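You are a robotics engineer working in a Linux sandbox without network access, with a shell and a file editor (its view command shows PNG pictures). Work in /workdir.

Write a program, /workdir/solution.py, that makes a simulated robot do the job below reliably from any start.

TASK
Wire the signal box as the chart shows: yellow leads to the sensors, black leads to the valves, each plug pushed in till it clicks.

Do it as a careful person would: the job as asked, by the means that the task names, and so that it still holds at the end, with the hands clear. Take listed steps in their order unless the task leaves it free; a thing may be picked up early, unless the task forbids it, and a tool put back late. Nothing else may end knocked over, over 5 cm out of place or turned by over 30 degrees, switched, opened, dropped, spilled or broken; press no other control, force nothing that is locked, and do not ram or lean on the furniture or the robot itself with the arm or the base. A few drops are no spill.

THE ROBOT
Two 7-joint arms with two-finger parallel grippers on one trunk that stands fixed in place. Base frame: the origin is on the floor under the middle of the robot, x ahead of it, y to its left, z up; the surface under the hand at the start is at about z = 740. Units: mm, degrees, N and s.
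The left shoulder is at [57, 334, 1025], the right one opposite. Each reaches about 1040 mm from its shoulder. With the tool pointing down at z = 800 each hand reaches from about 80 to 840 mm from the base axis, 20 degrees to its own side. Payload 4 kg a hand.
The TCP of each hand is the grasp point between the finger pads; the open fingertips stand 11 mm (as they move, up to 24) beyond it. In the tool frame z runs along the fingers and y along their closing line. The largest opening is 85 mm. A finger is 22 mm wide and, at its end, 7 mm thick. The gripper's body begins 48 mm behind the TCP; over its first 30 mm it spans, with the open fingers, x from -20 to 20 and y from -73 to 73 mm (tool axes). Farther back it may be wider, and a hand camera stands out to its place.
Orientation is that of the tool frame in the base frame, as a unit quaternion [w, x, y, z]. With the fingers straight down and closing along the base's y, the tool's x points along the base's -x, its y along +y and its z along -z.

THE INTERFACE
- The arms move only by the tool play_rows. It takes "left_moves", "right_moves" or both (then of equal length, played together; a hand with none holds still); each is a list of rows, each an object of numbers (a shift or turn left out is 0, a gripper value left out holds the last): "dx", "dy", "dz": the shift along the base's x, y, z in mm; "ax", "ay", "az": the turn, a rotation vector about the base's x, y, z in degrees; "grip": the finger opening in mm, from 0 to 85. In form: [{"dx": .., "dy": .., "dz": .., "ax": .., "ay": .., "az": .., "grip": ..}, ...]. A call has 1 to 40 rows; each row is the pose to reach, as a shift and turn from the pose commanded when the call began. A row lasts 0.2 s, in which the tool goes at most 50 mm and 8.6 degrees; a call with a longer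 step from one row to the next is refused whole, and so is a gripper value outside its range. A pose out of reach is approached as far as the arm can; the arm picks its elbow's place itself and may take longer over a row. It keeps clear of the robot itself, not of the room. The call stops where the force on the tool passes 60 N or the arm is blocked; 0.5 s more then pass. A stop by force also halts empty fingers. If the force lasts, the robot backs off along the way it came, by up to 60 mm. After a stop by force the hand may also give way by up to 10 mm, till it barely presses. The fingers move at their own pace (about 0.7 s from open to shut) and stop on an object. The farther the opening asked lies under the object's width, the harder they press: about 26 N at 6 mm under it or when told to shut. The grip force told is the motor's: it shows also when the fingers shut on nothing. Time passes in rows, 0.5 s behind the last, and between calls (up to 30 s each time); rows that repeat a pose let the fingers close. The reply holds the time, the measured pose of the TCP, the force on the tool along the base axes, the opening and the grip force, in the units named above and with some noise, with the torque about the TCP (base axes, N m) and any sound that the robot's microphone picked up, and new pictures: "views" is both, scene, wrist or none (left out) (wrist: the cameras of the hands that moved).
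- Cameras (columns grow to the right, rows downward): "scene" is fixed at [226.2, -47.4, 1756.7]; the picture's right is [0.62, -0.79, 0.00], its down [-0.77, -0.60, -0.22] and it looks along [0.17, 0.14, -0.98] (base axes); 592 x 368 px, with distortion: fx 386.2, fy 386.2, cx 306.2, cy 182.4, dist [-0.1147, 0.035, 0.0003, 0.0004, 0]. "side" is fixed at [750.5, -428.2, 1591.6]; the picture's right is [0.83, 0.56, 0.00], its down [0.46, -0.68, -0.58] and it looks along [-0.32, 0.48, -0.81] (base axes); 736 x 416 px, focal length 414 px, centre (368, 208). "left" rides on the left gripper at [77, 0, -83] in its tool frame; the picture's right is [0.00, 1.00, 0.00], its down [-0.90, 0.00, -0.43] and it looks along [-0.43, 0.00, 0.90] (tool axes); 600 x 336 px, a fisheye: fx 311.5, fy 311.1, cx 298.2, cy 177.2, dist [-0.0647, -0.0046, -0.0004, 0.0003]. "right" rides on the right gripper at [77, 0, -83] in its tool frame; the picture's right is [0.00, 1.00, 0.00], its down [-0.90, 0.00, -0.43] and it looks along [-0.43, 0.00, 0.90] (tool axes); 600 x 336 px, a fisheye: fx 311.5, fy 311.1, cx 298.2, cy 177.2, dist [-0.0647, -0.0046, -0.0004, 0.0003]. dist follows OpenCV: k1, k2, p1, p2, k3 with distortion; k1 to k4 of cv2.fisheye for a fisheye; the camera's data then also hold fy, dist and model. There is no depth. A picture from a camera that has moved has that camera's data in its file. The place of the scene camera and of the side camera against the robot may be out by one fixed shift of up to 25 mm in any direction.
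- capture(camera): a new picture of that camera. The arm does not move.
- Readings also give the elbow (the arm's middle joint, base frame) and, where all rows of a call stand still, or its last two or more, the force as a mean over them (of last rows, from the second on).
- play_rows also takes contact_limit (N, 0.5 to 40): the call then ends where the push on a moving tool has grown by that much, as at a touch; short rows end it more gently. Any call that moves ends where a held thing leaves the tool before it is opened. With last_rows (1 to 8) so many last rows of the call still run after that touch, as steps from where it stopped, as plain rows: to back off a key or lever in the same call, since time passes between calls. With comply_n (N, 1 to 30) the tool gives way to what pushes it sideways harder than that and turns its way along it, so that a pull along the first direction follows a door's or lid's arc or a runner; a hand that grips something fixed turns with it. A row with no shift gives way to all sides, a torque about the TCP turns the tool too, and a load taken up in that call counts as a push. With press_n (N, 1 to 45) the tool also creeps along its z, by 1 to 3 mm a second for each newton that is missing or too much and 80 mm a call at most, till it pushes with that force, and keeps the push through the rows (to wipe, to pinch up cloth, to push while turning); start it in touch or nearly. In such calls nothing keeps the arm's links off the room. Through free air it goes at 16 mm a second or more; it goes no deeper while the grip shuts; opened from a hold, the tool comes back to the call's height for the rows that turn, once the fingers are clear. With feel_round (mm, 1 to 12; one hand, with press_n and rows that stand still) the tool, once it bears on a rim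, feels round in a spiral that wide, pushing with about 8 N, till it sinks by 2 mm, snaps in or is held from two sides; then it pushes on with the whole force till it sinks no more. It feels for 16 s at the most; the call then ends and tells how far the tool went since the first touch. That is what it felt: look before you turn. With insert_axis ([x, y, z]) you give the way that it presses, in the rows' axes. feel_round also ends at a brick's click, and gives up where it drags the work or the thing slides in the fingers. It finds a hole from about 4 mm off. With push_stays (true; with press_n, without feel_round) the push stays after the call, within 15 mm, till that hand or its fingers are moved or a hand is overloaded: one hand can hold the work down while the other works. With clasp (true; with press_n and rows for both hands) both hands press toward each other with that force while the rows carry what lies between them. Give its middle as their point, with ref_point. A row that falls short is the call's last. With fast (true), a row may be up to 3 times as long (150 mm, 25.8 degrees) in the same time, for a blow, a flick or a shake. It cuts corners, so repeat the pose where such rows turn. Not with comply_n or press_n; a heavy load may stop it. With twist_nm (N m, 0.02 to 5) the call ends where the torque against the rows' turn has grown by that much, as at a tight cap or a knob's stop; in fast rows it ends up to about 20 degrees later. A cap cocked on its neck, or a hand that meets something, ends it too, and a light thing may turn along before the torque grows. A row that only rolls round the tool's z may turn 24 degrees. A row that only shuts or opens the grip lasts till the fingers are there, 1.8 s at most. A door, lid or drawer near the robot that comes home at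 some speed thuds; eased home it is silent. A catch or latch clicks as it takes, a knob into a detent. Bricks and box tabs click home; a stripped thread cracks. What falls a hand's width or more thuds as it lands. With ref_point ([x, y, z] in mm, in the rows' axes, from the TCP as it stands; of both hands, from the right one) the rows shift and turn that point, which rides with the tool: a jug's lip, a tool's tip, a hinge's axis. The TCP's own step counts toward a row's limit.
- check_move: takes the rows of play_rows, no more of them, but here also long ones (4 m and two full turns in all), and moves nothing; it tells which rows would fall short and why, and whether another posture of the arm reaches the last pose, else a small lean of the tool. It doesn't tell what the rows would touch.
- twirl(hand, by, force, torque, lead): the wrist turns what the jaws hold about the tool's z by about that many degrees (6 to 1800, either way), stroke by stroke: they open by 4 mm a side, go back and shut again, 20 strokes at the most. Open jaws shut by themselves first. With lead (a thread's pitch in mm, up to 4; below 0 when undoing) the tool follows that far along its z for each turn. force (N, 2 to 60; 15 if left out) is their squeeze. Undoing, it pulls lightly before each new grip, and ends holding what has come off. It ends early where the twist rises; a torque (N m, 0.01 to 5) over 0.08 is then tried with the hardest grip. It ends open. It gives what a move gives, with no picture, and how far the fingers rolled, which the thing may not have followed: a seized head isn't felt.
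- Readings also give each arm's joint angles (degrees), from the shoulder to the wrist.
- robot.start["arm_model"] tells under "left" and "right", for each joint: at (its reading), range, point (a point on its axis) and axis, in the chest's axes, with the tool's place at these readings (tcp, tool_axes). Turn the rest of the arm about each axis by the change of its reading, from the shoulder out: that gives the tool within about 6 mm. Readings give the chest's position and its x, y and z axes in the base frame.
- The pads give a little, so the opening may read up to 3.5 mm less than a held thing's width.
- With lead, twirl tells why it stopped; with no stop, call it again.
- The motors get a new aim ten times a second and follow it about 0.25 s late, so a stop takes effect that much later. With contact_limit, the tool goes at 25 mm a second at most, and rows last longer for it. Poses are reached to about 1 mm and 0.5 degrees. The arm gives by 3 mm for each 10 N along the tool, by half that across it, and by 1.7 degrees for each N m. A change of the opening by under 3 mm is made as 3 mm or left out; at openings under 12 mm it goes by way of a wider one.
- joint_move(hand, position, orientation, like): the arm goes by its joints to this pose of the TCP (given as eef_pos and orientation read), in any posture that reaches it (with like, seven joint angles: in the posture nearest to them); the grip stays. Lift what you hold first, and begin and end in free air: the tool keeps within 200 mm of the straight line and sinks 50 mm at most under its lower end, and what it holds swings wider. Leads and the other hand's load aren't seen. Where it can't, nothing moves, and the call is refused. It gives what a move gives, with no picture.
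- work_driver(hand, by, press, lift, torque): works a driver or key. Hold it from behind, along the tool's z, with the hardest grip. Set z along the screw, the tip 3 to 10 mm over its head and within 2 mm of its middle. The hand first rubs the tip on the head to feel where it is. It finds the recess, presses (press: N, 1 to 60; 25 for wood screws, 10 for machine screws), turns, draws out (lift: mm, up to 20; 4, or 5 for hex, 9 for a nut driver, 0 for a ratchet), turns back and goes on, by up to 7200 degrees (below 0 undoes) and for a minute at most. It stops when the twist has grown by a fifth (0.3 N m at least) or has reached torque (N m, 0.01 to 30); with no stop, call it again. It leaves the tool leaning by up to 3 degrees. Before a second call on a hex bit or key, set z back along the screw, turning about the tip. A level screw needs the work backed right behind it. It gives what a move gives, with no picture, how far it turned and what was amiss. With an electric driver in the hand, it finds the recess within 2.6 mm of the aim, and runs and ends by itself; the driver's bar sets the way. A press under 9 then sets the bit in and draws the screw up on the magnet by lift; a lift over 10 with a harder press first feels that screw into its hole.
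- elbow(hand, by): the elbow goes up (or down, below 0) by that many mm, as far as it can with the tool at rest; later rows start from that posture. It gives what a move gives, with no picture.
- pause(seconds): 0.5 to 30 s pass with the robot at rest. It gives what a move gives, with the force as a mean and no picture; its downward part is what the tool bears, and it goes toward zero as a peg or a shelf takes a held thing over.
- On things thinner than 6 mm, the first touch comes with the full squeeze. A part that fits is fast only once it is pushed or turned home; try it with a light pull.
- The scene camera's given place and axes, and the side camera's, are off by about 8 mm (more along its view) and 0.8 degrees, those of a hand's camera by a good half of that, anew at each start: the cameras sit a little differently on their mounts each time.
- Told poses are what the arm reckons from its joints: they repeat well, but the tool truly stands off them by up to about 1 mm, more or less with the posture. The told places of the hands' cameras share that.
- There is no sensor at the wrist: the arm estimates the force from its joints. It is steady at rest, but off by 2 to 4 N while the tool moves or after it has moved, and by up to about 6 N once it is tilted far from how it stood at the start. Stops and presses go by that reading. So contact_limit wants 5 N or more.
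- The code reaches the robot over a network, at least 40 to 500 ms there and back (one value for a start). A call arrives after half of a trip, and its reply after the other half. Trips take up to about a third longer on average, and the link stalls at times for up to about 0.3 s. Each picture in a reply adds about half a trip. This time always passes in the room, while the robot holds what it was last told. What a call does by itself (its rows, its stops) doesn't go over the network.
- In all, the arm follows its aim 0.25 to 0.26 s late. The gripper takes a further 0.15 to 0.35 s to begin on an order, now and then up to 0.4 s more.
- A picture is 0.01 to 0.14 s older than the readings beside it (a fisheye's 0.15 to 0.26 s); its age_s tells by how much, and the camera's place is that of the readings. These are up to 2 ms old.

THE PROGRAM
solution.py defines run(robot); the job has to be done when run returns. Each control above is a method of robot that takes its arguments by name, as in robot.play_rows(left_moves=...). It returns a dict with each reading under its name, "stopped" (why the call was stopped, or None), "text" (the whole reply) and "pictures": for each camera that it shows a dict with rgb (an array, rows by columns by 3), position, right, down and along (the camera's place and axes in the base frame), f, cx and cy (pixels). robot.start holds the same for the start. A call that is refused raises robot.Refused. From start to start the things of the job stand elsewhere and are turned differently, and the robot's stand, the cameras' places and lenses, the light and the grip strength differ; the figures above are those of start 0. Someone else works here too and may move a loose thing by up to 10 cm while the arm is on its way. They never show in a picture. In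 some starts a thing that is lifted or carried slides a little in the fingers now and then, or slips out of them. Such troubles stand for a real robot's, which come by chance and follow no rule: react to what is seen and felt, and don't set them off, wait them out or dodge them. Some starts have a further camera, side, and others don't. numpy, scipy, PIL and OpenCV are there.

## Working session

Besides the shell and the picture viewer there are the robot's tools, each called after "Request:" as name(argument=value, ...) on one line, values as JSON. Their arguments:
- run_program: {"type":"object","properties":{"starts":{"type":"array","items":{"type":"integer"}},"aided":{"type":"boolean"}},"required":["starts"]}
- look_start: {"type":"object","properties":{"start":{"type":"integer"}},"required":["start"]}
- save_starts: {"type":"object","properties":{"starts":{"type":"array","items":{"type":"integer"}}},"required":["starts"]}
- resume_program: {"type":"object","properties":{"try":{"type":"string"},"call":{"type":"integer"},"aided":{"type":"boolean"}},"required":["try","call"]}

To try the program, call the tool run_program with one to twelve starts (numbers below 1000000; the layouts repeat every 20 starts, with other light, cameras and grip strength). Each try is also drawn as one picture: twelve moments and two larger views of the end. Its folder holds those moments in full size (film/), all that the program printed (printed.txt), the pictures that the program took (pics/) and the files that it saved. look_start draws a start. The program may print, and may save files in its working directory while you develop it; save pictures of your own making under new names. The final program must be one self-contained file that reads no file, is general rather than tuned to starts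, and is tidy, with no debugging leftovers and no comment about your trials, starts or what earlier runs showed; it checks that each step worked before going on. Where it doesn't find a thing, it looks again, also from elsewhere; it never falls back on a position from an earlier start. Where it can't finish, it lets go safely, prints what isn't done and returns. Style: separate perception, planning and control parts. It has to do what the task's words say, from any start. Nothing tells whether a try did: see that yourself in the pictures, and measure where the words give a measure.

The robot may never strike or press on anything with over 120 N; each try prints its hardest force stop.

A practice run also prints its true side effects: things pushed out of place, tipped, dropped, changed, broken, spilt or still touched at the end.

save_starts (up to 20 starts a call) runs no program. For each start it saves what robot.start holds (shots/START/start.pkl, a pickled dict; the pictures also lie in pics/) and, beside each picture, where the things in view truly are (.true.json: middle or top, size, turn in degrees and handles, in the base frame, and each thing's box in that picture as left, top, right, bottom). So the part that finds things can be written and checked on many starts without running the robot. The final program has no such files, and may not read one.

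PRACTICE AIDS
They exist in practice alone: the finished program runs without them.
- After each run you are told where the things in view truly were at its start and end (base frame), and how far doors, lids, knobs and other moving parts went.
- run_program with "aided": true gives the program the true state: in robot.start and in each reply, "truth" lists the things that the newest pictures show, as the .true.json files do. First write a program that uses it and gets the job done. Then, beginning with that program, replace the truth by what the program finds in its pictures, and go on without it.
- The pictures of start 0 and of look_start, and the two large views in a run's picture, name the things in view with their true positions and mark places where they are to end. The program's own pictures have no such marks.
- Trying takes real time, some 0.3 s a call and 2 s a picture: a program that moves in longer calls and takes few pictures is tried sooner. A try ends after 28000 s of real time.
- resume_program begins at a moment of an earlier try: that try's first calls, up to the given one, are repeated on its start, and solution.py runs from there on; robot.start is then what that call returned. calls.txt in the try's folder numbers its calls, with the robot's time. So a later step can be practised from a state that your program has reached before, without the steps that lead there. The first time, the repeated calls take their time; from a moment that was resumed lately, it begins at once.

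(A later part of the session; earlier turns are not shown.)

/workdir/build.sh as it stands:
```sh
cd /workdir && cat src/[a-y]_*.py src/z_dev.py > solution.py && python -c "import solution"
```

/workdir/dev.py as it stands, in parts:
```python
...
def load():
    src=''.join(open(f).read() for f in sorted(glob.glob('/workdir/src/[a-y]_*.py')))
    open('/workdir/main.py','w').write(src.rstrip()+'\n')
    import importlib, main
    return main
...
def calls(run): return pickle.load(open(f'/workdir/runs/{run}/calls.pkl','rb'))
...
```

```bash
cd /workdir && cat src/e_plan.py
```

```text
# =============================================================================
# Planning
# =============================================================================
# Options are weighed by costs: about 1 is a slight risk, and HOPELESS is as bad as having to pull a plug free.

HOPELESS = 8.0
WRIST_BEHIND_TCP = 310.0
PLUG_OPENINGS = {21.0: 0.0, 17.0: 0.7}                          # with their costs
PLUG_GRIPS = {-1.0: 0.0, -4.5: 0.4, 2.0: 0.6, -8.0: 1.2}        # places along the barrel, with their costs
SIDESTEP_HEIGHT = 16.0
CABLE_OPENING = 13.0
PULL_HEIGHT = 13.0


class Reach:
    """What one arm can do near the rail."""

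    def __init__(self, start, hand):
        chest = np.array(start["chest position"]), np.array(start["chest axes"])
        shoulder, elbow, wrist = chest[0] + np.array(start["arm_model"][hand]["point"])[1::2] @ chest[1]
        self.shoulder = shoulder
        self.length = np.linalg.norm(elbow - shoulder) + np.linalg.norm(wrist - elbow)
        self.side = 1 if hand == "left" else -1

    def spare(self, pose):
        """How much farther the arm could stretch."""
        return self.length - np.linalg.norm(pose.tcp - WRIST_BEHIND_TCP * pose.tool[:, 2] - self.shoulder)

    def nearest_yaw(self, yaw):
        """The heading nearest to that one which the wrist can turn to."""
        return self.side * np.clip(self.side * wrap(yaw), -52, 120)

    def eased(self, pose):
        """A pose for looking at the bench, leaned toward the shoulder as far as it takes to reach it."""
        pivot = np.r_[pose.tcp[:2], BENCH_Z]
        turn = Rotation.from_rotvec(unit(np.cross(UP, self.shoulder - pivot)), degrees=True).as_matrix()
        eased = pose
        for _ in range(30):
            if self.spare(eased) < 40:
                eased = Pose(pivot + turn @ (eased.tcp - pivot), turn @ eased.tool)
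        lowest = [leaned.place(np.vstack(finger_hulls(WIDE_OPEN)))[:, 2].min() for leaned in (pose, eased)]
        return eased.shifted(UP * (lowest[0] - lowest[1]))

    def strain(self, rail, pose, opening):
        """The cost of a pose: 0 for an easy one, infinite out of reach or too near the rail."""
        spare, yaw = self.spare(pose), bearing(np.cross(pose.tool[:, 1], UP))
        if spare < 25 or abs(self.nearest_yaw(yaw) - yaw) > 0.1:
            return np.inf
        corners = rail.local(pose.place(np.vstack(finger_hulls(opening))))
        room = np.maximum(-corners[:, 0], corners[:, 2] - RAIL_TOP).min()
        return np.inf if room < 1.5 else (max(100 - spare, 0) / 45) ** 2 + (max(5 - room, 0) / 2) ** 2


@dataclass
class Grasp:
    """How to take a thing. With a sidestep the fingers sink that far to its left, and nudge hanging cables aside."""
    cost: float
    hold: Hold
    opening: float
    sidestep: float = 0.0


def bench_hold(radius, pitch, along=0.0):
    """The hold on a round thing that lies on the bench, in which the fingertips just miss the bench."""
    lean = np.radians(pitch)
    tips = 0.15 * radius + FINGER_HALF_WIDTH * abs(np.sin(lean))
    return Hold(np.array([along, 0.0, fingertip(2 * radius) + (tips - radius) / np.cos(lean)]), pitch)


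def choose_roll(reach, rail, hold, socket):
    """The easiest roll of the hand about a held plug for pushing it into a socket: (cost, roll)."""
    home = rail.seated(socket)
    return min((reach.strain(rail, hold.pose(home, roll), max(PLUG_OPENINGS)) + (roll / 14) ** 2, roll)
               for roll in range(-24, 25, 6))


def effort(reach, rail, plug, socket):
    """Roughly what it costs that arm to take a plug and push it in, were nothing in the way."""
    costs = [np.inf]
    for pitch in (0, 6, 12, 18):
        holds = {along: bench_hold(BARREL_RADIUS, pitch, along) for along in (-1.0, -8.0)}
        cost = min(reach.strain(rail, hold.pose(plug), min(PLUG_OPENINGS)) + PLUG_GRIPS[along]
                   for along, hold in holds.items()) + (pitch / 8) ** 2
        if cost < min(costs):
            costs.append(cost + choose_roll(reach, rail, holds[-1.0], socket)[0])
    return min(costs)


def hindrance(clutter, pose, opening, hanging=True):
    """The cost of what gets under or between open fingers that sink to a pose."""
    x, y = np.mgrid[-12:12.1:1.5, -opening / 2 + 0.75:opening / 2:1.5].reshape(2, -1)
    depths = []
    for points in (finger_undersides(opening), np.c_[x, y, np.full(len(x), fingertip(opening))]):
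        points = pose.place(points)
        depths.append(clutter.heights(points, hanging) - (points[:, 2] - clutter.bench.rail.bench))
    depths = np.hstack(depths)
    return 3 * min((depths > 0.5).sum() / 25, 1) + (depths > 7).sum() / 2


def choose_grasp(reach, rail, clutter, plug, socket):
    """The best way for an arm to take a plug so that it can push it into a socket."""
    options = [(np.inf, Grasp(np.inf, None, 0.0))]
    for pitch, (along, oddness) in itertools.product(range(-4, 21, 2), PLUG_GRIPS.items()):
        hold = bench_hold(BARREL_RADIUS, pitch, along)
        pose = hold.pose(plug)
        ease = choose_roll(reach, rail, hold, socket)[0] + (pitch / 8) ** 2
        for (opening, tightness), sidestep in itertools.product(PLUG_OPENINGS.items(), (0, -8, 8, -15, 15, -23, 23)):
            poses = [pose] + [pose.shifted(plug.axes @ [0, sidestep, SIDESTEP_HEIGHT])] * (sidestep != 0)
            strain = ease + max(reach.strain(rail, way, opening) for way in poses)
            cost = oddness + tightness + (2 + abs(sidestep) / 12 if sidestep else 0)
            if strain + cost < options[-1][0]:
                cost += sum(hindrance(clutter, way, opening, hanging=way is poses[-1]) for way in poses)
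                if strain + cost < options[-1][0]:
                    options.append((strain + cost, Grasp(cost, hold, opening, sidestep)))
    return options[-1][1]


def crowding(plug, balls, blur):
    """The cost to be expected from taking a plug beside a thing whose place is known to within blur."""
    ahead, left, up = ((balls[:, :3] - plug.centre) @ plug.axes).T
    top = up + BARREL_RADIUS + balls[:, 3]
    aside = np.interp(top, (5, 13, 25, 42, 48), (14, 16, 22, 25, 40)) + balls[:, 3] - abs(left)
    along = np.interp(top, (42, 48), (9, 18)) + 0.5 * balls[:, 3] - abs(ahead + 2)
    harm = np.where(balls[:, 3] > 3, HOPELESS, 0.6 * HOPELESS)
    return (harm * special.ndtr(aside / blur) * special.ndtr(along / blur)).max()


def laid_lead(rail, wire):
    """Roughly how the lead of a finished wire comes to lie."""
    first, second = SOCKETS[list(wire.sockets)]
    part = np.linspace(-1, 1, 83)
    out = 1 - abs(part)
    depth = COLLAR_END - BOOT_END + out * np.sqrt(CABLE_LENGTH ** 2 - 1.3 * (first - second) ** 2) / 2
    left = (first + second) / 2 + (second - first) / 2 * np.sign(part) * (1 - out ** 2)
    return Lead(wire.colour, tuple(map(rail.seated, wire.sockets)), rail.point(-depth, left, CABLE_RADIUS - SOCKET_HEIGHT))


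def left_behind(rail, plug, partner, socket):
    """Where the partner comes to lie when a lead's first plug is put in, and the cost of the doubt about that.

    If the plug moves well away from it, the springy cable only turns it outward; else it rolls off.
    """
    (ahead, left, _), (own_ahead, own_left, up) = rail.local(plug.centre), rail.local(partner.centre)
    outward = np.sign(own_left - left)
    spacing = (own_left - SOCKETS[socket]) * outward
    wider = max(spacing - 60, 0)
    own_ahead = min(own_ahead + 8 + 0.32 * (-COLLAR_END - ahead) * np.exp(-wider / 100), -PIN_END)
    own_left += outward * (30 * np.exp(-wider / 50) - max(spacing - 320, 0))
    yaw = outward * min(0.17 * wider + 0.35 * (-COLLAR_END - own_ahead), 85)
    doubt = min((max(135 - spacing, 0) / 35) ** 2 + (max(spacing - 250, 0) / 45) ** 2, HOPELESS)
    return Plug(rail.point(own_ahead, own_left, up), rail.yaw + yaw), doubt


@dataclass
class Step:
    """One plug of a lead, and the socket that it goes into."""
    lead: Lead
    plug: Plug
    socket: int


def ways_to_wire(rail, lead, wires, seated):
    """Each way to go on with a lead: its wire, its cost of its own, and its plugs to take, each with its socket."""
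    loose = sorted((plug for plug in lead.plugs if plug.socket is None), key=lambda plug: -rail.local(plug.centre)[1])
    for wire in wires:
        empty = [socket for socket in wire.sockets if socket not in seated]
        if wire.colour != lead.colour or len(empty) != len(loose) or not set(lead.sockets) <= set(wire.sockets):
            continue
        for first, (plug, socket) in enumerate(zip(loose, empty)):
            moves, cost = [(plug, socket)], crowding(plug, lead.balls(but=plug), 3)
            if len(loose) == 2:
                partner, doubt = left_behind(rail, plug, loose[1 - first], socket)
                moves.append((partner, empty[1 - first]))
                cost += doubt
            yield wire, cost, moves


def choose_step(reaches, rail, wires, leads, seated, setbacks):
    """The first step of the order of work in which the fingers meet the fewest other plugs and cables.

    leads are the unfinished ones, and setbacks counts the failures at each socket. None if nothing can be done.
    """
    things = {lead: lead.balls() for lead in leads} | {wire: laid_lead(rail, wire).balls() for wire in wires}
    options = []
    for lead in leads:
        for wire, cost, moves in ways_to_wire(rail, lead, wires, seated):
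            cost += sum(0.5 * min(HOPELESS * 1.5, *(effort(reach, rail, *move) for reach in reaches)) for move in moves)
            nuisance = {thing: sum(crowding(plug, balls, 3 + 7 * later + 5 * (thing in wires))
                                   for later, (plug, _) in enumerate(moves))
                        for thing, balls in things.items() if thing is not lead}
            options.append((wire, cost + 3 * setbacks[moves[0][1]], nuisance, Step(lead, *moves[0])))

    @lru_cache(None)
    def cheapest(waiting, finished):
        best = (np.inf if waiting else 0.0, None)
        for wire, cost, nuisance, step in options:
            if step.lead in waiting and wire not in finished:
                others = waiting - {step.lead}
                total = (cost + sum(nuisance[thing] for thing in others | finished)
                         + 2 * sum(len(other.sockets) for other in others)
                         + 0.9 * cheapest(others, finished | {wire})[0])
                best = min(best, (total, step), key=lambda option: option[0])
        return best

    total, step = cheapest(frozenset(leads), frozenset(wire for wire in wires if seated >= set(wire.sockets)))
    log("plan", total)
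    return step


def cable_grips(reach, rail, clutter, cable, tint):
    """For each stretch of a plug's cable that can be gripped, the best way to: (that piece of it, grasp)."""
    for stations in np.arange(14, 158, 3).reshape(-1, 6):
        options = []
        for station, pitch, turn in itertools.product(stations, (0, 5, 10), (0, -20, 20, 180)):
            piece = Plug(np.r_[cable[station, :2], rail.bench + CABLE_RADIUS],
                         wrap(bearing(cable[station - 8] - cable[station + 8]) + turn))
            hold = bench_hold(CABLE_RADIUS, pitch)
            cost = (reach.strain(rail, hold.pose(piece), CABLE_OPENING) + station / 60 + pitch / 5 + 2 * (turn != 0)
                    + 30 * np.clip(0.6 - tint[station - 10:station + 11], 0, 1).mean())
            if cost < 2 * HOPELESS:
                cost += 2 * hindrance(clutter, hold.pose(piece), CABLE_OPENING)
                options.append((piece, Grasp(cost, hold, CABLE_OPENING)))
        if options:
            yield min(options, key=lambda option: option[1].cost)


def choose_pull(reach, reaches, rail, clutter, grips, plug, socket):
    """How to pull on a plug's cable so that the plug trails to a free and handy place.

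    Gives the cost, the piece of cable to take, the grasp, and where that piece is to go.
    """
    def taken(place, ahead, aside, hanging=True):
        """How much of a box round a place other things cover, as lengths of cable across it."""
        cells = place.point(*np.mgrid[ahead[0]:ahead[1]:2.0, -aside:aside + 1:2.0].reshape(2, -1))
        return (clutter.heights(cells, hanging) > 1).sum() / (2.2 * aside)

    options = []
    for (piece, grasp), turn, distance in itertools.product(grips, range(-75, 76, 15), (30, 50, 75, 110)):
        heading, length = bearing(plug.centre - piece.centre), np.linalg.norm(plug.centre - piece.centre)
        swing = turn - 2 * np.degrees(np.arctan(np.tan(np.radians(turn / 2)) * np.exp(-distance / length)))
        way = Plug(piece.centre, heading + turn)
        end = Plug(way.point(-distance), reach.nearest_yaw(piece.yaw + swing))
        trailed = Plug(end.centre + frame(heading + swing) @ [length, 0, BARREL_RADIUS - CABLE_RADIUS], heading + swing)
        ahead, left, _ = rail.local(trailed.centre)
        cost = (grasp.cost + distance / 70 + (turn / 50) ** 2 + (max(-190 - ahead, abs(left) - 350, 0) / 18) ** 2
                + reach.strain(rail, grasp.hold.pose(end), CABLE_OPENING)
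                + 1.5 * HOPELESS * min(taken(way, (-distance - 14, -10), 13), 1.5)
                + 0.4 * HOPELESS * min(2 * taken(trailed, (-18, 18), 24), 1)
                + HOPELESS * min(2 * taken(trailed, (-16, 14), 20, hanging=False), 1))
        options.append((cost, trailed, (piece, grasp, end)))
    options = [(cost + min(3 * HOPELESS, *(effort(other, rail, trailed, socket) for other in reaches)), *pull)
               for cost, trailed, pull in sorted(options, key=lambda option: option[0])[:60]]
    return min(options, key=lambda option: option[0], default=(np.inf, None, None, None))
```

```bash
cd /workdir && cat src/f_ctrl.py src/z_dev.py
```

```text
# =============================================================================
# Control
# =============================================================================

class Trouble(Exception):
    """A step did not work out."""


class Blocked(Trouble):
    """The fingers cannot get a proper hold of a plug where it lies."""


class Arms:
    """Moves the hands from pose to pose, and keeps the robot's last reading and what it has heard."""

    def __init__(self, robot):
        self.robot, self.reading, self.heard = robot, robot.start, ""

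    def play(self, paths, grip=None, step=40.0, rest=2, **options):
        """Takes each hand through its poses, then rests for some rows; tells whether nothing stopped it."""
        tracks = {hand: hand.track(poses, step) for hand, poses in paths.items()}
        length = max(map(len, tracks.values())) + rest
        for first in range(0, length, 40):
            moves, last = {}, min(first + 40, length)
            for hand, track in tracks.items():
                poses = [track[min(index, len(track) - 1)] for index in range(first, last)]
                moves[hand.name + "_moves"] = [hand.row(pose, grip) for pose in poses]
                hand.aim = poses[-1]
            self.reading = self.robot.play_rows(**moves, **(options if last == length else {**options, "views": "none"}))
            self.heard += str(self.reading.get("heard") or "")
            if self.reading["stopped"]:
                for hand in paths:
                    hand.aim = hand.pose
                return False
        return True

    def look(self, goals):
        """Opens these hands, takes them to their poses and gives their views."""
        paths = {hand: hand.over(hand.reach.eased(goal), BENCH_Z + 105) for hand, goal in goals.items()}
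        if not self.play(paths, WIDE_OPEN, views="wrist"):
            raise Trouble(f"a hand is stopped on its way: {self.reading['stopped']}")
        for hand in goals:
            hand.aim = hand.pose
        return [hand.view() for hand in goals]


class Hand:
    """One arm with its gripper and its camera, and what it does with plugs and cables."""
    STIFFNESS = 2.0         # N for each mm that the hand is held back in a level push

    def __init__(self, arms, name):
        self.arms, self.name = arms, name
        self.reach = Reach(arms.reading, name)
        self.aim, self.rail = self.pose, None
        picture = arms.reading["pictures"][name]
        axes = np.array([picture[key] for key in ("right", "down", "along")])
        self.mount = np.r_[0.0, 0.0, 0.0, axes @ (picture["position"] - self.aim.tcp)]

    def read(self, key):
        return np.array(self.arms.reading[f"{self.name}_{key}"], float)

    @property
    def pose(self):
        return Pose(self.read("eef_pos"), Rotation.from_quat(np.roll(self.read("orientation"), -1)).as_matrix())

    @property
    def opening(self):
        return float(self.read("width"))

    def view(self):
        return View(self.arms.reading["pictures"][self.name], self.pose, self.opening, self.mount, self.rail)

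    def track(self, poses, step):
        """The poses of the rows that lead through these poses."""
        track = [self.aim]
        for goal in poses:
            start = track[-1]
            turn = Rotation.from_matrix(goal.tool @ start.tool.T).as_rotvec(degrees=True)
            count = int(max(np.linalg.norm(goal.tcp - start.tcp) / step, np.linalg.norm(turn) / 7)) + 1
            track += [Pose(start.tcp + (goal.tcp - start.tcp) * part,
                           Rotation.from_rotvec(turn * part, degrees=True).as_matrix() @ start.tool)
                      for part in np.arange(1, count + 1) / count]
        return track[1:]

    def row(self, pose, grip):
        turn = Rotation.from_matrix(pose.tool @ self.aim.tool.T).as_rotvec(degrees=True)
        row = dict(zip(("dx", "dy", "dz", "ax", "ay", "az"), map(float, [*(pose.tcp - self.aim.tcp), *turn])))
        return row if grip is None else {**row, "grip": float(grip)}

    def over(self, goal, height):
        """A path to a pose that crosses at no less than that height."""
        return [pose.shifted(UP * (height - pose.tcp[2])) for pose in (self.aim, goal) if pose.tcp[2] < height] + [goal]

    def play(self, *poses, **options):
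        return self.arms.play({self: poses}, **options)

    def go(self, *poses, **options):
        """Like play, through free air: makes sure that the hand arrives."""
        for path in (poses, poses[-1:]):
            if not self.play(*path, **options):
                raise Trouble(f"the {self.name} hand is stopped on its way: {self.arms.reading['stopped']}")
            self.aim = self.pose
            if np.linalg.norm(self.aim.tcp - poses[-1].tcp) < 3:
                return
        raise Trouble(f"the {self.name} hand does not get where it is sent")

    def park(self):
        goal = Pose(np.array([420.0, 480.0 * self.reach.side, 1080.0]), tool_frame())
        if np.linalg.norm(self.aim.tcp - goal.tcp) > 5:
            self.play(*self.over(goal, BENCH_Z + 105))
            self.aim = self.pose

    def viewpoint(self, ahead, left, up, yaw=0.0, pitch=0.0, roll=0.0):
        """A pose given in the rail's axes for the left hand; the right hand's is its mirror image."""
        side = self.reach.side
        return Pose(self.rail.point(ahead, side * left, up), tool_frame(self.rail.yaw + side * yaw, pitch, side * roll))

    def look_closely(self, point, yaw):
        """Views of a point on the bench along that heading: from both sides and from above."""
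        yaw, foot, views = self.reach.nearest_yaw(yaw), np.r_[point[:2], self.rail.bench], []
        for ahead, left, pitch in ((0, 55, 8), (25, 0, -8), (0, -55, 8)):
            views += self.arms.look({self: Pose(foot + frame(yaw) @ [ahead, left, 110], tool_frame(yaw, pitch))})
        return views

    def grip(self, thing, grasp, widths, leeway):
        """Sinks the open fingers over a thing, to within leeway, and shuts them; it must lie between these widths."""
        pose = grasp.hold.pose(thing)
        beside = pose.shifted(grasp.sidestep * thing.axes[:, 1])
        self.go(beside.shifted(85 * UP), grip=grasp.opening, rest=5)
        self.play(beside.shifted(54 * UP), step=16, rest=0)
        self.play(beside.shifted(SIDESTEP_HEIGHT * UP), pose.shifted(SIDESTEP_HEIGHT * UP), pose, step=3, contact_limit=8)
        log("down", self.pose.tcp - pose.tcp, self.read("wrist_force"))
        if (self.pose.tcp - pose.tcp)[2] > leeway:
            self.let_go(grasp.opening)
            raise Blocked("something is under the fingers")
        self.play(self.aim, grip=0, rest=6)
        log("width", self.opening, self.read("grip_force"))
        if not widths[0] < self.opening < widths[1]:
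            self.let_go(grasp.opening)
            raise Blocked("the fingers do not shut on the right thing")

    def let_go(self, opening):
        """Opens the fingers that far, and draws them up clear of everything."""
        self.play(self.aim, grip=opening, rest=5)
        self.play(self.aim.shifted(12 * UP), self.aim.shifted(UP * (self.rail.bench + 125 - self.aim.tcp[2])), step=12)
        self.aim = self.pose

    def take(self, plug, grasp):
        """Grips a plug by its barrel; gives the hold that came of it."""
        self.grip(plug, grasp, (12.2, 13.5), leeway=3.4)
        pose = self.pose
        return Hold((plug.centre - pose.tcp) @ pose.tool * [1, 0, 1], grasp.hold.pitch)

    def carry(self, goal):
        """Draws a held plug back and up, and takes it over the seated ones to a pose."""
        clear = self.aim.shifted(8 * (UP + self.aim.tool[:, 0]))
        height = self.rail.origin[2] + fingertip(2 * BARREL_RADIUS) + 17
        self.go(clear, *(pose.shifted(UP * (height - pose.tcp[2])) for pose in (clear, goal)), goal, step=18)

    def push_in(self, home):
        """Pushes a held plug that stands before its socket to its home pose; tells whether it clicked."""
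        ahead, since = self.rail.axes[:, 0], len(self.arms.heard)

        def clicked():
            return self.arms.heard.rfind("snap", since) > self.arms.heard.rfind("pop", since)

        def move(over, up):
            if not self.play(home.shifted(over * ahead + up * UP), step=2.5) or self.opening < 11:
                raise Trouble("the plug has left the fingers")
            return -self.read("mean force") @ ahead

        for entry in (0, 2.5, -2.5, 5, -5):
            idle = move(-13, entry)
            over, force, wiggles = -3.0, 19.0, [1.3, -1.3, 2.6, -2.6, 3.9, -3.9]
            push = move(over, entry) - idle
            while not clicked() and over < 18:
                if push < force - 3:
                    over += min((force - push) / self.STIFFNESS, 7)
                elif wiggles and (home.tcp - self.pose.tcp) @ ahead < 6.5:      # the pin jams in the hole
                    entry, force = wiggles.pop(0), force + 0.6
                else:
                    break
                push = move(over, entry) - idle
            log("push", entry, "over", over, "short", (home.tcp - self.pose.tcp) @ ahead, "force", push, self.arms.heard[since:])
            if clicked():
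                self.play(self.aim.shifted(ahead * ((self.pose.tcp - self.aim.tcp) @ ahead)), step=2.5, rest=1)
                return True
            move(-16, entry)
        return False

    def plug_in(self, plug, grasp, socket):
        """Takes a plug and pushes it into a socket; if it will not click, lays it back."""
        hold = self.take(plug, grasp)
        taken = self.aim
        home = hold.pose(self.rail.seated(socket), choose_roll(self.reach, self.rail, hold, socket)[1])
        try:
            self.carry(home.shifted(-22 * self.rail.axes[:, 0]))
            if not self.push_in(home):
                self.carry(taken.shifted(UP))
                raise Trouble("the plug does not click")
        finally:
            self.let_go(22)

    def pull(self, piece, grasp, end):
        """Grips a piece of cable, lifts it a little and pulls it to another place."""
        self.grip(piece, grasp, (1.5, 5.8), leeway=2.5)
        goal = grasp.hold.pose(end)
        try:
            self.go(self.aim.shifted(PULL_HEIGHT * UP), goal.shifted(PULL_HEIGHT * UP), goal.shifted(3 * UP), step=7)
        finally:
            self.let_go(grasp.opening)


class Job:
    """Wires the box, one plug at a time."""
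    MOST_STEPS = 45
    MOST_SETBACKS = 7       # at one socket

    # Where the hands look from: ahead, left, up, yaw, pitch, roll, as Hand.viewpoint takes them.
    SOCKET_VIEWS = ((-70, 250, 58, 0, 25, 0), (-50, 250, 38, 0, 12, -20), (-50, 150, 33, 25, 8, 0),
                    (-60, 150, 88, 0, 45, 0), (-70, 60, 58, -25, 25, 0), (-50, 60, 38, 0, 15, -20),
                    (-35, 120, 18, 0, 15, 0))
    LABEL_VIEWS = ((-25, 60, 100, 0, 20, 0), (-25, 255, 100, 0, 20, 0))
    CHART_VIEWS = ((-20, 0, 258, 0, 47, 0), (-40, 30, 230, 0, 55, 0), (-60, -20, 270, 0, 42, 0))
    # Rows of views along the rail: ahead, up, pitch.
    NEAR_ROW, FAR_ROW, SOCKET_ROW = (-117, 158, -15), (-237, 158, -15), (-15, 70, 5)

    def __init__(self, robot):
        self.arms = Arms(robot)
        self.hands = [Hand(self.arms, name) for name in HANDS]
        self.reaches = [hand.reach for hand in self.hands]
        self.wires, self.leads, self.seated, self.setbacks = [], [], set(), Counter()
        self.pops_seen_to = 0

    @property
    def rail(self):
        return self.hands[0].rail

    def alone(self, hand):
        """Gets the other hand out of that one's way."""
        self.hands[hand is self.hands[0]].park()
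        return hand

    def find_rail(self):
        views = [hand.view() for hand in self.hands]
        for ahead, out in ((430, 200), (520, 280), (400, 140), (None, None)):
            rail, match = locate_rail(views)
            log("rail", match)
            if match > 0.45:
                return rail
            if ahead:
                views = self.arms.look({hand: Pose(np.array([ahead, out * hand.reach.side, 1080.0]), tool_frame())
                                        for hand in self.hands})
        raise Trouble("the sockets are not found")

    def calibrate(self, hand):
        """Fits the hand's camera and its idea of the rail to the sockets; gives its views of their labels."""
        for back in (0, 12, -8):
            views = [self.arms.look({hand: hand.viewpoint(ahead - back, *rest)})[0]
                     for ahead, *rest in self.SOCKET_VIEWS + self.LABEL_VIEWS]
            rail, mount, agreeing = calibrate(views, hand.rail, hand.mount)
            log(hand.name, agreeing, rail.origin, rail.yaw)
            if agreeing >= 30:
                hand.rail, hand.mount = rail, mount
                return views[len(self.SOCKET_VIEWS):]
        raise Trouble(f"the {hand.name} camera does not make out the sockets")

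    def prepare(self):
        """Finds the rail, calibrates both cameras on it and reads the chart."""
        rail, labels, readings = self.find_rail(), [], []
        for hand in self.hands:
            hand.rail = rail
            labels += self.calibrate(self.alone(hand))
            rail = hand.rail
        for place, hand in itertools.product(self.CHART_VIEWS, self.hands[::-1]):
            readings.append(read_chart(self.arms.look({self.alone(hand): hand.viewpoint(*place)})[0], labels))
            self.wires, margin = max(readings, key=lambda reading: reading[1])
            log([wire.sockets for wire in self.wires], margin)
            if margin > 0.15:
                break
        if not self.wires:
            raise Trouble("the chart cannot be read")

    def look_along(self, ahead, up, pitch):
        """Four views in a row before the rail."""
        return [view for outs in ((290, 95), (95, 290))
                for view in self.arms.look({hand: hand.viewpoint(ahead, out, up, pitch=pitch)
                                            for hand, out in zip(self.hands, outs)})]

    def survey(self):
        """Finds the unfinished leads, looking from more places while one is missing or in doubt."""
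        views, found, unsure = [], {}, list(COLOURS)
        for row, most_doubt in ((self.NEAR_ROW, 12), (self.FAR_ROW, 18), (self.SOCKET_ROW, 18)):
            views += self.look_along(*row)
            for colour in unsure[:]:
                taken = [self.seated & set(wire.sockets) for wire in self.wires if wire.colour == colour]
                anchors, loose = [self.rail.seated(*sockets) for sockets in taken if len(sockets) == 1], taken.count(set())
                earlier = [lead for lead in self.leads if lead.colour == colour]
                found[colour] = find_leads(BenchMap(views, self.seated), colour, anchors, loose, earlier)
                if sum(lead.doubt < most_doubt for lead in found[colour]) == len(anchors) + loose:
                    unsure.remove(colour)
            if not unsure:
                break
        self.leads = sum(found.values(), [])
        log("survey", len(views), unsure, [round(float(lead.doubt), 1) for lead in self.leads])
        note("survey", views=views, leads=self.leads, seated=self.seated)

    def inspect(self):
        """Looks whether the plugs that have clicked are still home."""
        self.pops_seen_to = self.arms.heard.count("pop")
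        views = self.look_along(*self.SOCKET_ROW)
        note("inspect", views=views, seated=self.seated)
        for wire in self.wires:
            for socket in self.seated & set(wire.sockets):
                gap = seating(views, wire.colour, socket)
                log("gap", socket, gap)
                if gap is None:
                    self.seated.remove(socket)

    def handier(self, point, cost):
        """The hand for which something at a point costs less, the other one being parked; and that cost."""
        costs = {hand: min(cost(hand), 5 * HOPELESS) for hand in self.hands}
        hand = min(costs, key=lambda hand: costs[hand] - hand.reach.side * point[1] / 500)
        return self.alone(hand), costs[hand]

    def pull_free(self, step):
        """Pulls a plug by its cable to where it can be taken."""
        colour, cable = step.lead.colour, step.lead.cable_from(step.plug)
        piece = Plug(cable[15], bearing(cable[6] - cable[20]))
        hand, _ = self.handier(piece.centre, lambda hand: hand.reach.strain(
            hand.rail, bench_hold(CABLE_RADIUS, 5).pose(piece), CABLE_OPENING))
        bench = BenchMap(hand.look_closely(piece.centre, piece.yaw), self.seated, piece.centre, 150)
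        plug = find_again(bench, colour, step.plug) or step.plug
        cable, tint = follow_cable(bench, colour, cable, plug)
        clutter = Clutter(bench, plug, cable)
        grips = list(cable_grips(hand.reach, hand.rail, clutter, cable, tint))
        cost, piece, grasp, end = choose_pull(hand.reach, self.reaches, hand.rail, clutter, grips, plug, step.socket)
        note("tug", views=bench.views, colour=colour, plug=plug, piece=piece, end=end, seated=self.seated,
             lead=step.lead.cable_from(step.plug), socket=step.socket, hand=hand.name, about=bench.point(np.array([150, 150]), 0))
        if cost > HOPELESS * (1.5 + self.setbacks[step.socket]):
            raise Trouble("the cable cannot be pulled anywhere")
        log("TUG", hand.name, cost, grasp.cost, hand.rail.local(piece.centre)[:2], piece.yaw, "to", hand.rail.local(end.centre)[:2], end.yaw)
        hand.pull(piece, grasp, end)

    def put_in(self, step):
        """Takes the plug of a step with the handier hand, and pushes it in."""
        colour, setbacks = step.lead.colour, self.setbacks[step.socket]
        hand, cost = self.handier(step.plug.centre, lambda hand: effort(hand.reach, hand.rail, step.plug, step.socket))
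        log("STEP", colour, self.rail.local(step.plug.centre)[:2], step.plug.yaw, "to", step.socket, hand.name, cost)
        if cost > 2 * HOPELESS:
            raise Blocked("no hand can bring the plug to its socket from there")
        bench = BenchMap(hand.look_closely(step.plug.centre, step.plug.yaw), self.seated, step.plug.centre, 80)
        plug = find_again(bench, colour, step.plug)
        note("close", views=bench.views, colour=colour, guess=step.plug, seen=plug, seated=self.seated,
             lead=step.lead.cable_from(step.plug), socket=step.socket, hand=hand.name)
        if plug is None:
            raise (Blocked if setbacks else Trouble)("the plug is not where it was seen")
        cable, _ = follow_cable(bench, colour, step.lead.cable_from(step.plug), plug)
        grasp = choose_grasp(hand.reach, hand.rail, Clutter(bench, plug, cable), plug, step.socket)
        log("grasp", grasp.cost, grasp.opening, grasp.hold and grasp.hold.centre[0], grasp.hold and grasp.hold.pitch, "side", grasp.sidestep, "score", plug.score, plug.centre[2] - hand.rail.bench)
        if grasp.cost > HOPELESS * (1 + setbacks / 4):
            raise Blocked("there is no room for the fingers")
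        hand.plug_in(plug, grasp, step.socket)
        self.seated.add(step.socket)
        log("SEATED", step.socket)

    def work_on(self, step):
        try:
            try:
                self.put_in(step)
            except Blocked as why:
                log("BLOCKED", why)
                self.setbacks[step.socket] += 1
                self.pull_free(step)
        except Trouble as why:
            log("TROUBLE", why)
            self.setbacks[step.socket] += 1

    def wire_up(self):
        for _ in range(self.MOST_STEPS):
            if len(self.seated) == len(SOCKETS) or self.arms.heard.count("pop") > self.pops_seen_to:
                self.inspect()
            if len(self.seated) == len(SOCKETS):
                return
            self.survey()
            step = choose_step(self.reaches, self.rail, self.wires, self.leads, self.seated, self.setbacks)
            if step is None or self.setbacks[step.socket] > self.MOST_SETBACKS:
                raise Trouble("the other plugs cannot be put in")
            self.work_on(step)

    def do(self):
        try:
            self.prepare()
            self.wire_up()
        except Trouble as trouble:
            print(f"Giving up: {trouble}.")
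        for hand in self.hands:
            hand.park()
        empty = sorted(set(range(len(SOCKETS))) - self.seated)
        if empty:
            print("Not done: no plug is home in these sockets, counted from the left:", [index + 1 for index in empty])
        else:
            print("All leads are wired as the chart shows.")


def run(robot):
    Job(robot).do()


# ---- development only ----
import pickle, traceback, os
_LOG = []; _CALLS = []; _NOTES = []
def _fmt(x):
    if isinstance(x, np.ndarray): return "[" + " ".join("%.1f" % v for v in x.ravel()) + "]"
    if isinstance(x, (float, np.floating)): return "%.2f" % x
    return str(x)
def log(*a): _LOG.append("%3d " % len(_CALLS) + " ".join(map(_fmt, a))); open("log.txt", "a").write(_LOG[-1] + "\n")
def _plain(x):
    if isinstance(x, View):
        return dict(kind="View", png=cv2.imencode(".png", x.rgb.astype(np.uint8))[1], focal=x.focal, middle=x.middle, lens=x.lens, told_axes=x.told_axes,
                    pose=_plain(x.pose), opening=x.opening, axes=x.axes, position=x.position, rail=_plain(x.rail))
    if hasattr(x, "__dataclass_fields__"): return dict(kind=type(x).__name__, **{k: _plain(getattr(x, k)) for k in x.__dataclass_fields__})
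    if isinstance(x, dict): return {k: _plain(v) for k, v in x.items()}
    if isinstance(x, (list, tuple)): return type(x)(_plain(v) for v in x)
    return x
def note(tag, **k):
    with open("notes.pkl", "ab") as f: pickle.dump(dict(tag=tag, call=len(_CALLS), truths=[c.get("truth") for c in _CALLS[-4:]], **_plain(k)), f)
class _Rec:
    def __init__(s, r): s.r = r; s.start = r.start; s.Refused = r.Refused
    def __getattr__(s, n):
        def f(**k):
            out = getattr(s.r, n)(**k)
            _CALLS.append({a: b for a, b in out.items() if a not in ("pictures", "arm_model")}); _CALLS[-1]["args"] = k
            if out.get("stopped"): log("stopped", out["stopped"])
            if out.get("heard") and str(out["heard"]) != "snap": log("HEARD", out["heard"])
            return out
        return f
_run = run
def run(robot):
    try: _run(_Rec(robot))
    except Exception: log(traceback.format_exc()); print(traceback.format_exc()[-600:])
    pickle.dump(_CALLS, open("calls.pkl", "wb"))
    print("time", _CALLS[-1].get("time"), "snaps", sum("SEATED" in l for l in _LOG), "blocked", sum("BLOCKED" in l for l in _LOG), "pops", sum("HEARD" in l for l in _LOG), "troubles", sum("TROUBLE" in l for l in _LOG))
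```

```bash
cd /workdir && ls runs | tail -30 && cat dev.py && cat cv.py && python - <<'E'
import pickle, numpy as np, glob
np.set_printoptions(precision=0, suppress=True, linewidth=200)
for r in ("012_start0","012_start9"):
    C = pickle.load(open(f"runs/{r}/calls.pkl","rb")) if glob.glob(f"runs/{r}/calls.pkl") else None
    if C is None: print(glob.glob(f"runs/{r}/*")); continue
    for h in ("left","right"):
        J = np.array([c[h+"_joint angles"] for c in C]); P = np.array([c[h+"_eef_pos"] for c in C])
        print(r,h,"min",J.min(0),"max",J.max(0), "xmin", P[:,0].min())
        park = np.linalg.norm(P-[420,480*(1 if h=="left" else -1),1080],axis=1)<5
        print("  park min",J[park].min(0),"max",J[park].max(0))
E
```

```text
002_start0
003_start0
004_start0
005_start0
006_start0
006_start12
006_start4
006_start9
007_start0
008_start0
008_start4
008_start9
009_start0
010_start0
010_start1
010_start2
011_start0
012_start0
012_start9
import sys, glob, types, pickle, numpy as np, cv2
def load():
    src=''.join(open(f).read() for f in sorted(glob.glob('/workdir/src/[a-y]_*.py')))
    open('/workdir/main.py','w').write(src.rstrip()+'\n')
    import importlib, main
    return main
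M=load()
from scipy.spatial.transform import Rotation as Rot
def qR(q): return Rot.from_quat([q[1],q[2],q[3],q[0]]).as_matrix()
def mount0(start,h):
    p=start['pictures'][h]; A=np.array([p['right'],p['down'],p['along']])
    return np.array([0,0,0,*(A@(np.array(p['position'])-start[h+'_eef_pos']))])
def dataset(s):
    d=pickle.load(open(f'/workdir/runs/006_start{s}/data.pkl','rb')); st=pickle.load(open(f'/workdir/shots/{s}/start.pkl','rb'))
    m={h:mount0(st,h) for h in M.HANDS}
    rail,sc=M.locate_rail([M.View(st['pictures'][h],np.array(st[h+'_eef_pos']),qR(st[h+'_orientation']),85,m[h]) for h in M.HANDS])
    V=[M.View(x['pic'],np.array(x['pos']),qR(x['quat']),85,m[x['hand']]) for x in d['data']]
    rails={}
    for h in M.HANDS:
        r,mm,n=M.calibrate([v for v,x in zip(V,d['data']) if x['hand']==h and x['tag'] in('cal','label')],rail,m[h])
        rails[h]=r
        for v,x in zip(V,d['data']):
            if x['hand']==h: v.place(mm,r)
        print(s,h,round(float(sc),2),n,np.round(r.origin,2),round(r.yaw,2),np.round(np.degrees(mm[:3]),2),np.round(mm[3:]-m[h][3:],2))
    return V,rails,d['data']
def draw(views,plugs,paths=(),extra=None):
    ims={c:M.BenchMap(views,c,6.5) for c in M.COLOURS}
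    y,k=ims['yellow'].tint,ims['black'].tint
    im=np.dstack([255*(1-np.maximum(y,k)),255*(1-k)-40*y*(1-k),255*(1-k)-20*y*(1-k)]); im[~ims['yellow'].seen]=200
    im=im.astype(np.uint8); b=ims['yellow']
    for p in plugs:
        a,t=b.cell(p.point(np.array([0,35.])))[:,::-1].astype(int)
        cv2.line(im,tuple(a),tuple(t),(0,0,255),1); cv2.putText(im,'%.2f'%p.score,tuple(a+[8,0]),0,.4,(255,0,0),1)
    for i,q in enumerate(paths):
        cv2.polylines(im,[q[:,::-1].round().astype(np.int32)],False,[(0,0,255),(0,160,0),(255,0,0),(255,0,255)][i%4],1)
    return im
def thaw(x):
    if isinstance(x,dict):
        k=x.get('kind'); d={a:thaw(b) for a,b in x.items() if a!='kind'}
        if k=='View':
            v=M.View.__new__(M.View); v.__dict__.update(d); v.rgb=cv2.imdecode(d['png'],1).astype(np.float32); return v
        if k: return getattr(M,k)(**{a:b for a,b in d.items() if a in getattr(M,k).__dataclass_fields__})
        return d
    if isinstance(x,(list,tuple)): return type(x)(thaw(v) for v in x)
    return x
def notes(run,tag=None,calls=None):
    with open(f'/workdir/runs/{run}/notes.pkl','rb') as f:
        while True:
            try: n=pickle.load(f)
            except EOFError: return
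            if (tag is None or n['tag'] in tag) and (calls is None or n['call'] in calls):
                t=n.pop('truths'); n=thaw(n); n['truths']=t; yield n
def calls(run): return pickle.load(open(f'/workdir/runs/{run}/calls.pkl','rb'))
def topview(views,x0=-330,half=400,h=6.5):
    a,l=np.meshgrid(np.arange(10,x0,-1.),np.arange(half,-half,-1.),indexing='ij'); tot=0;W=1e-12
    for v in views:
        P=v.rail.point(a,l,h-42); r=v.position-P; w=(200*r[...,2]/(r**2).sum(-1))**16*v.sample(v.sharp,P)
        tot=tot+w[...,None]*v.sample(v.balanced,P); W=W+w
    return np.clip(tot/W[...,None]*[185,150,110],0,255)[...,::-1].astype(np.uint8).copy()
def grid(ims,cols):
    H=max(i.shape[0] for i in ims); W=max(i.shape[1] for i in ims); rows=(len(ims)+cols-1)//cols
    o=np.zeros((H*rows,W*cols,3),np.uint8)
    for k,i in enumerate(ims):
        r,c=divmod(k,cols); o[r*H:r*H+i.shape[0],c*W:c*W+i.shape[1]]=i
    cv2.imwrite('/workdir/tmp/a.png',o)
def true_plug(truths,near,maxd=15):
    best=None
    for T in truths[::-1]:
        for t in T or []:
            if 'plug' in t['name']:
                d=np.linalg.norm(np.array(t['centre'])-near)
                if d<maxd and (best is None or d<best[0]-1e-9): best=(d,t)
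        if best: return best[1]
def crop(v,p,S=3.0,hw=45,hh=62,model=True,gamma=.7,more=()):
    c=v.project(p.centre).round().astype(int); x0,y0=c[0]-hw,c[1]-hh
    im=cv2.getRectSubPix(v.rgb,(2*hw+1,2*hh+1),(float(c[0]),float(c[1])))[...,::-1]
    im=cv2.resize(255*(im/255)**gamma,None,fx=S,fy=S,interpolation=cv2.INTER_CUBIC).clip(0,255).astype(np.uint8)
    for q,col in ([(p,(0,0,255))] if model else [])+list(more):
        t=np.linspace(0,2*np.pi,17)
        for s,r in((26.5,1.75),(17.5,6),(11.5,6.5),(-11.5,6.5),(-21.5,3)):
            for u in (v.project(q.point(s,r*np.cos(t),r*np.sin(t)))-[x0,y0]+.5)*S-.5: cv2.circle(im,tuple(u.round().astype(int)),1,col,-1)
    return im[::-1,::-1].copy()
def drawleads(views,leads,x0=-330,half=450,label=''):
    im=topview(views,x0,half); r=views[0].rail
    def px(P): q=r.local(P); return np.stack([half-q[...,1],10-q[...,0]],-1).round().astype(np.int32)
    for i,l in enumerate(leads):
        col=[(0,0,255),(0,160,0),(255,0,0),(255,0,255),(255,255,0),(0,100,255),(255,255,255)][i%7]
        for u in px(l.cable)[::2]: cv2.circle(im,tuple(u.tolist()),1,col,-1)
        for p in l.plugs:
            a,b=px(p.point(np.array([0,30.]))); cv2.line(im,tuple(a.tolist()),tuple(b.tolist()),col,1)
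        cv2.putText(im,'%.0f'%l.doubt,tuple(px(l.cable[len(l.cable)//2]).tolist()),0,.45,col,1)
    cv2.putText(im,label,(3,im.shape[0]-5),0,.5,(0,0,0),1)
    return im
from dev import *
# cv.py run:call,call ...  close views and clutter maps, with what the planner now makes of them
import collections,time
M.log=lambda *a:None
def show(n,r):
    st=pickle.load(open('shots/%d/start.pkl'%(int(r.split('start')[1])%20),'rb')); RR=[M.Reach(st,h) for h in M.HANDS]
    V=n['views']; tug=n['tag']=='tug'; p=n['plug'] if tug else (n['seen'] or n['guess']); rail=V[0].rail
    R=RR[n.get('hand','right')=='right']; t0=time.time()
    about=n['lead'][15] if tug else p.centre
    b=M.BenchMap(V,n['seated'],about,150 if tug else 80)
    if not tug: p=M.find_again(b,n['colour'],n['guess']) or p
    cable,tint=M.follow_cable(b,n['colour'],n['lead'],p)
    C=M.Clutter(b,p,cable); W=120 if tug else 55; S=132/W
    yaw=M.bearing(n['lead'][6]-n['lead'][20]) if tug else p.yaw; ref=M.Plug(about,yaw)
    A,L=np.meshgrid(np.arange(W,-W,-1/S),np.arange(W,-W,-1/S),indexing='ij'); P=ref.point(A,L)
    out=[(255*(v.sample(v.rgb,P)/255)**.7)[...,::-1].astype(np.uint8).copy() for v in V[::2]]
    px=lambda Q:((W-((Q-about)@ref.axes)[...,1::-1])*S).round().astype(np.int32)
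    if tug:
        G=list(M.cable_grips(R,rail,C,cable,tint)); cost,piece,g,end=M.choose_pull(R,RR,rail,C,G,p,n.get('socket',11)); marks=[piece,end] if piece else []
        txt='%.1f g%.1f'%(cost,g.cost) if g else 'none'
    else:
        g=M.choose_grasp(R,rail,C,p,n['socket']); txt='%.1f s%d sc%.2f'%(g.cost,g.sidestep,p.score); marks=[M.Plug(p.point(g.hold.centre[0]),p.yaw)] if g.hold else []
    for hang in (True,False):
        h=C.heights(P,hang); im=cv2.applyColorMap((h*6).clip(0,255).astype(np.uint8),cv2.COLORMAP_JET); im[h<.5]=255
        for q in px(cable)[::3]: cv2.circle(im,tuple(q.tolist()),1,(0,0,0),-1)
        for s in(1,-1):
            cv2.polylines(im,[px(p.point(np.array(M.PLUG_SHAPE[0]),s*np.array(M.PLUG_SHAPE[1])))],False,(0,0,0))
            for m in marks: k=g.opening/2; cv2.polylines(im,[px(m.point(np.array([-11,11,11,-11.]),s*np.array([k,k,k+7.5,k+7.5])))],True,(255,0,255))
        cv2.putText(im,r.split('start')[1]+':%d'%n['call'] if hang else txt,(3,15),0,.5,(0,0,0),1); out.append(im)
    print(r,n['call'],n['tag'],txt,'%.1fs'%(time.time()-t0))
    return out
if __name__=='__main__':
    ims=[]
    for a in sys.argv[1:]:
        r,cs=a.split(':'); cs=range(*map(int,cs.split('-'))) if '-' in cs else [int(c) for c in cs.split(',')]
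        for n in notes(r,['close','tug'],cs): ims+=show(n,r)
    grid(ims,8 if len(ims)>16 else 4)
012_start0 left min [-74.  23. -92.  43.  22.  21.  35.] max [ 35.  67. -32. 131. 117.  94. 167.] xmin 343.0
  park min [-74.  34. -92.  86.  34.  92. 164.] max [-73.  37. -88.  87.  37.  94. 167.]
012_start0 right min [-74.  20. -91.  59.  23.  24.  38.] max [ 21.  66. -29. 135. 119.  93. 167.] xmin 324.7
  park min [-74.  34. -91.  86.  34.  92. 165.] max [-73.  36. -88.  87.  36.  93. 167.]
012_start9 left min [ -74.   25. -108.   38.   10.    4.   64.] max [ 67.  73.  39. 106.  72. 106. 172.] xmin 419.2
  park min [ -74.   29. -108.   86.   29.   88.  151.] max [-69.  50. -81.  87.  50. 106. 172.]
012_start9 right min [-74.  18. -91.  41.  11.  27.  25.] max [ 27.  70. -25. 134. 127. 100. 174.] xmin 240.2
  park min [-74.  35. -91.  86.  35.  92. 165.] max [-73.  36. -89.  87.  37.  93. 166.]
```

```bash
cd /workdir && python - <<'E'
import pickle, numpy as np, glob
np.set_printoptions(precision=0, suppress=True, linewidth=200)
for f in sorted(glob.glob("runs/*/calls.pkl")):
    C = pickle.load(open(f,"rb"))
    for h in ("left","right"):
        try: J = np.array([c[h+"_joint angles"] for c in C if h+"_joint angles" in c]); P = np.array([c[h+"_eef_pos"] for c in C if h+"_joint angles" in c])
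        except Exception as e: print(f,e); continue
        if len(J): print(f[5:18],h[0],"min",J.min(0),"max",J.max(0), "xmin", P[:,0].min())
st=pickle.load(open("shots/0/start.pkl","rb")); print(st["arm_model"]["left"]["range"])
E
ls runs/00[2-7]*/ | head -60; grep -l -i "flip\|joint_move" exp/* src_v1/* 2>/dev/null
```

```text
008_start0/ca l min [ -73.   22. -125.   68.   22.   21.   34.] max [ 25.  88. -32. 136. 117. 109. 175.] xmin 279.4
008_start0/ca r min [-172.  -31. -176.   60.  -16.   23.   37.] max [ 37.  67. -39. 138. 119. 101. 177.] xmin 279.9
008_start4/ca l min [ -74.   14. -110.    1.  -27.   10.   52.] max [ 51.  80.  28. 115.  94. 106. 176.] xmin 418.9
008_start4/ca r min [ -74.   29. -107.   51.   35.   39.   66.] max [  6.  71. -44. 116. 119. 105. 173.] xmin 419.3
008_start9/ca l min [ -74.   11. -109.    1.  -10.    4.   60.] max [ 66.  80.  39. 118.  76. 107. 176.] xmin 379.4
008_start9/ca r min [ -74.   20. -105.   38.   29.   34.   58.] max [ 21.  76. -43. 124. 127. 103. 175.] xmin 380.3
012_start0/ca l min [-74.  23. -92.  43.  22.  21.  35.] max [ 35.  67. -32. 131. 117.  94. 167.] xmin 343.0
012_start0/ca r min [-74.  20. -91.  59.  23.  24.  38.] max [ 21.  66. -29. 135. 119.  93. 167.] xmin 324.7
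012_start9/ca l min [ -74.   25. -108.   38.   10.    4.   64.] max [ 67.  73.  39. 106.  72. 106. 172.] xmin 419.2
012_start9/ca r min [-74.  18. -91.  41.  11.  27.  25.] max [ 27.  70. -25. 134. 127. 100. 174.] xmin 240.2
[[-175.0, 175.0], [-126.0, 126.0], [-175.0, 175.0], [2.0, 145.0], [-175.0, 175.0], [-117.0, 117.0], [-175.0, 175.0]]
runs/002_start0/:
calls.txt
film
film.png
pics
printed.txt
shot000.pkl
shot000.png
shot001.pkl
shot001.png
shot002.pkl
shot002.png
shot003.pkl
shot003.png
shot004.pkl
shot004.png
shot005.pkl
shot005.png
solution.py

runs/003_start0/:
calls.txt
film
film.png
pics
printed.txt
shot000.pkl
shot000.png
shot001.pkl
shot001.png
shot002.pkl
shot002.png
shot003.pkl
shot003.png
shot004.pkl
shot004.png
shot005.pkl
shot005.png
shot006.pkl
shot006.png
shot007.pkl
shot007.png
shot008.pkl
shot008.png
shot009.pkl
shot009.png
shot010.pkl
shot010.png
shot011.pkl
shot011.png
shot012.pkl
shot012.png
solution.py

runs/004_start0/:
calls.txt
film
film.png
pics
printed.txt
```

```bash
cd /workdir && python - <<'E'
import pickle, numpy as np, glob
np.set_printoptions(precision=0, suppress=True, linewidth=200)
C = pickle.load(open("runs/008_start0/calls.pkl","rb"))
J = np.array([c["right_joint angles"] for c in C]); P = np.array([c["right_eef_pos"] for c in C])
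i0=np.flatnonzero(J[:,0]<-80)[0]
for i in list(range(i0-4,min(i0+14,len(C)))): print(i,J[i],P[i],np.array(C[i]["right_elbow"]),np.round(C[i]["right_orientation"],2)*100,C[i].get("stopped"))
print(len(C), J[-1])
print(C[i0]["text"][:900])
E
cat mk.sh; ls exp
```

```text
20 [-26.  36. -51. 111.  59.  39. 119.] [ 553. -266.  882.] [ 275. -442. 1369.] [17. -0. 98.  0.] None
21 [ 19.  28. -45.  99.  77.  58.  80.] [ 562.  -10. 1041.] [ 248. -274. 1397.] [40.  0. 92. -0.] None
22 [ -5.  36. -58.  98.  42.  62. 113.] [ 469. -100.  932.] [ 302. -359. 1368.] [  7.   0. 100.   0.] None
23 [-38.  32. -66. 109.  40.  56. 134.] [ 469. -280.  932.] [ 224. -471. 1386.] [  7.   0. 100.   0.] None
24 [ -82.   20. -112.  136.   30.   48.  129.] [ 281. -280.  932.] [  66. -467. 1423.] [  7.   0. 100.   0.] None
25 [ -75.  -16. -111.  122.  -15.   47.  152.] [ 281. -100.  932.] [  13. -213. 1427.] [  7.   0. 100.   0.] None
26 [-73.  37. -92.  86.  37.  94. 164.] [ 420. -480. 1080.] [ 121. -572. 1364.] [ -0.  -0. 100.   0.] None
27 [-73.  37. -92.  86.  37.  94. 164.] [ 420. -480. 1080.] [ 120. -572. 1364.] [  0.  -0. 100.   0.] None
28 [-73.  37. -92.  86.  37.  94. 164.] [ 420. -480. 1080.] [ 120. -572. 1364.] [  0.  -0. 100.   0.] None
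29 [-73.  37. -92.  86.  37.  94. 164.] [ 420. -480. 1080.] [ 120. -572. 1364.] [  0.  -0. 100.   0.] None
30 [-73.  37. -92.  86.  37.  94. 164.] [ 420. -480. 1080.] [ 120. -572. 1364.] [  0.  -0. 100.   0.] None
31 [-73.  37. -92.  86.  37.  94. 164.] [ 420. -480. 1080.] [ 120. -572. 1364.] [  0.  -0. 100.   0.] None
32 [-73.  37. -92.  86.  37.  94. 164.] [ 420. -480. 1080.] [ 120. -572. 1364.] [  0.  -0. 100.   0.] None
33 [-73.  37. -92.  86.  37.  94. 164.] [ 420. -480. 1080.] [ 120. -572. 1364.] [  0.  -0. 100.   0.] None
34 [-73.  37. -92.  86.  37.  94. 164.] [ 420. -480. 1080.] [ 120. -572. 1364.] [  0.  -0. 100.   0.] None
35 [-73.  37. -92.  86.  37.  94. 164.] [ 420. -480. 1080.] [ 120. -572. 1364.] [  0.  -0. 100.   0.] None
36 [-73.  37. -92.  86.  37.  94. 164.] [ 420. -480. 1080.] [ 120. -572. 1364.] [  0.  -0. 100.   0.] None
37 [-73.  37. -92.  86.  37.  94. 164.] [ 420. -480. 1080.] [ 120. -572. 1364.] [  0.  -0. 100.   0.] None
369 [-167.  -22. -175.  106.    2.   49.  176.]
time: 77.6
left_eef_pos: [279.9, 80.4, 932.2]
left_orientation: [0.069, -0.002, 0.998, -0.001]
left_wrist_force: [2.3, 1.7, 1.0]
left_mean force: [2.48, 1.63, 0.45]
left_torque: [-0.15, 0.3, -0.1]
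left_width: 85.2
left_grip_force: 0.2
left_joint angles: [0.3, 22.1, -69.2, 119.6, 35.1, 54.4, 90.9]
left_elbow: [213.0, 339.1, 1417.1]
right_eef_pos: [281.2, -280.0, 932.0]
right_orientation: [0.069, 0.002, 0.998, 0.001]
right_wrist_force: [-0.1, 0.9, -0.5]
right_mean force: [-0.36, 0.17, -0.39]
right_torque: [-0.18, -0.16, -0.09]
right_width: 85.2
right_grip_force: 0.1
right_joint angles: [-81.6, 19.8, -112.2, 136.3, 30.4, 48.4, 129.1]
right_elbow: [65.9, -467.1, 1423.1]
left joints allow a turn about the tool's z of: [130.0, -290.0]
right joints allow a turn about the tool's z of: [340.0, -120.0]
chest position: [0.1, 0.1, 1024.8]
chest axes: [[1.0, 0.0, 0.0], [0.0, 1.0, 0.0], [0.0, 0.0, 1.0
#!/bin/sh
# mk.sh exp/file.py : build an experiment
cd /workdir; sh build.sh; cat "$1" >> solution.py
e1.py
e2.py
e3.py
```

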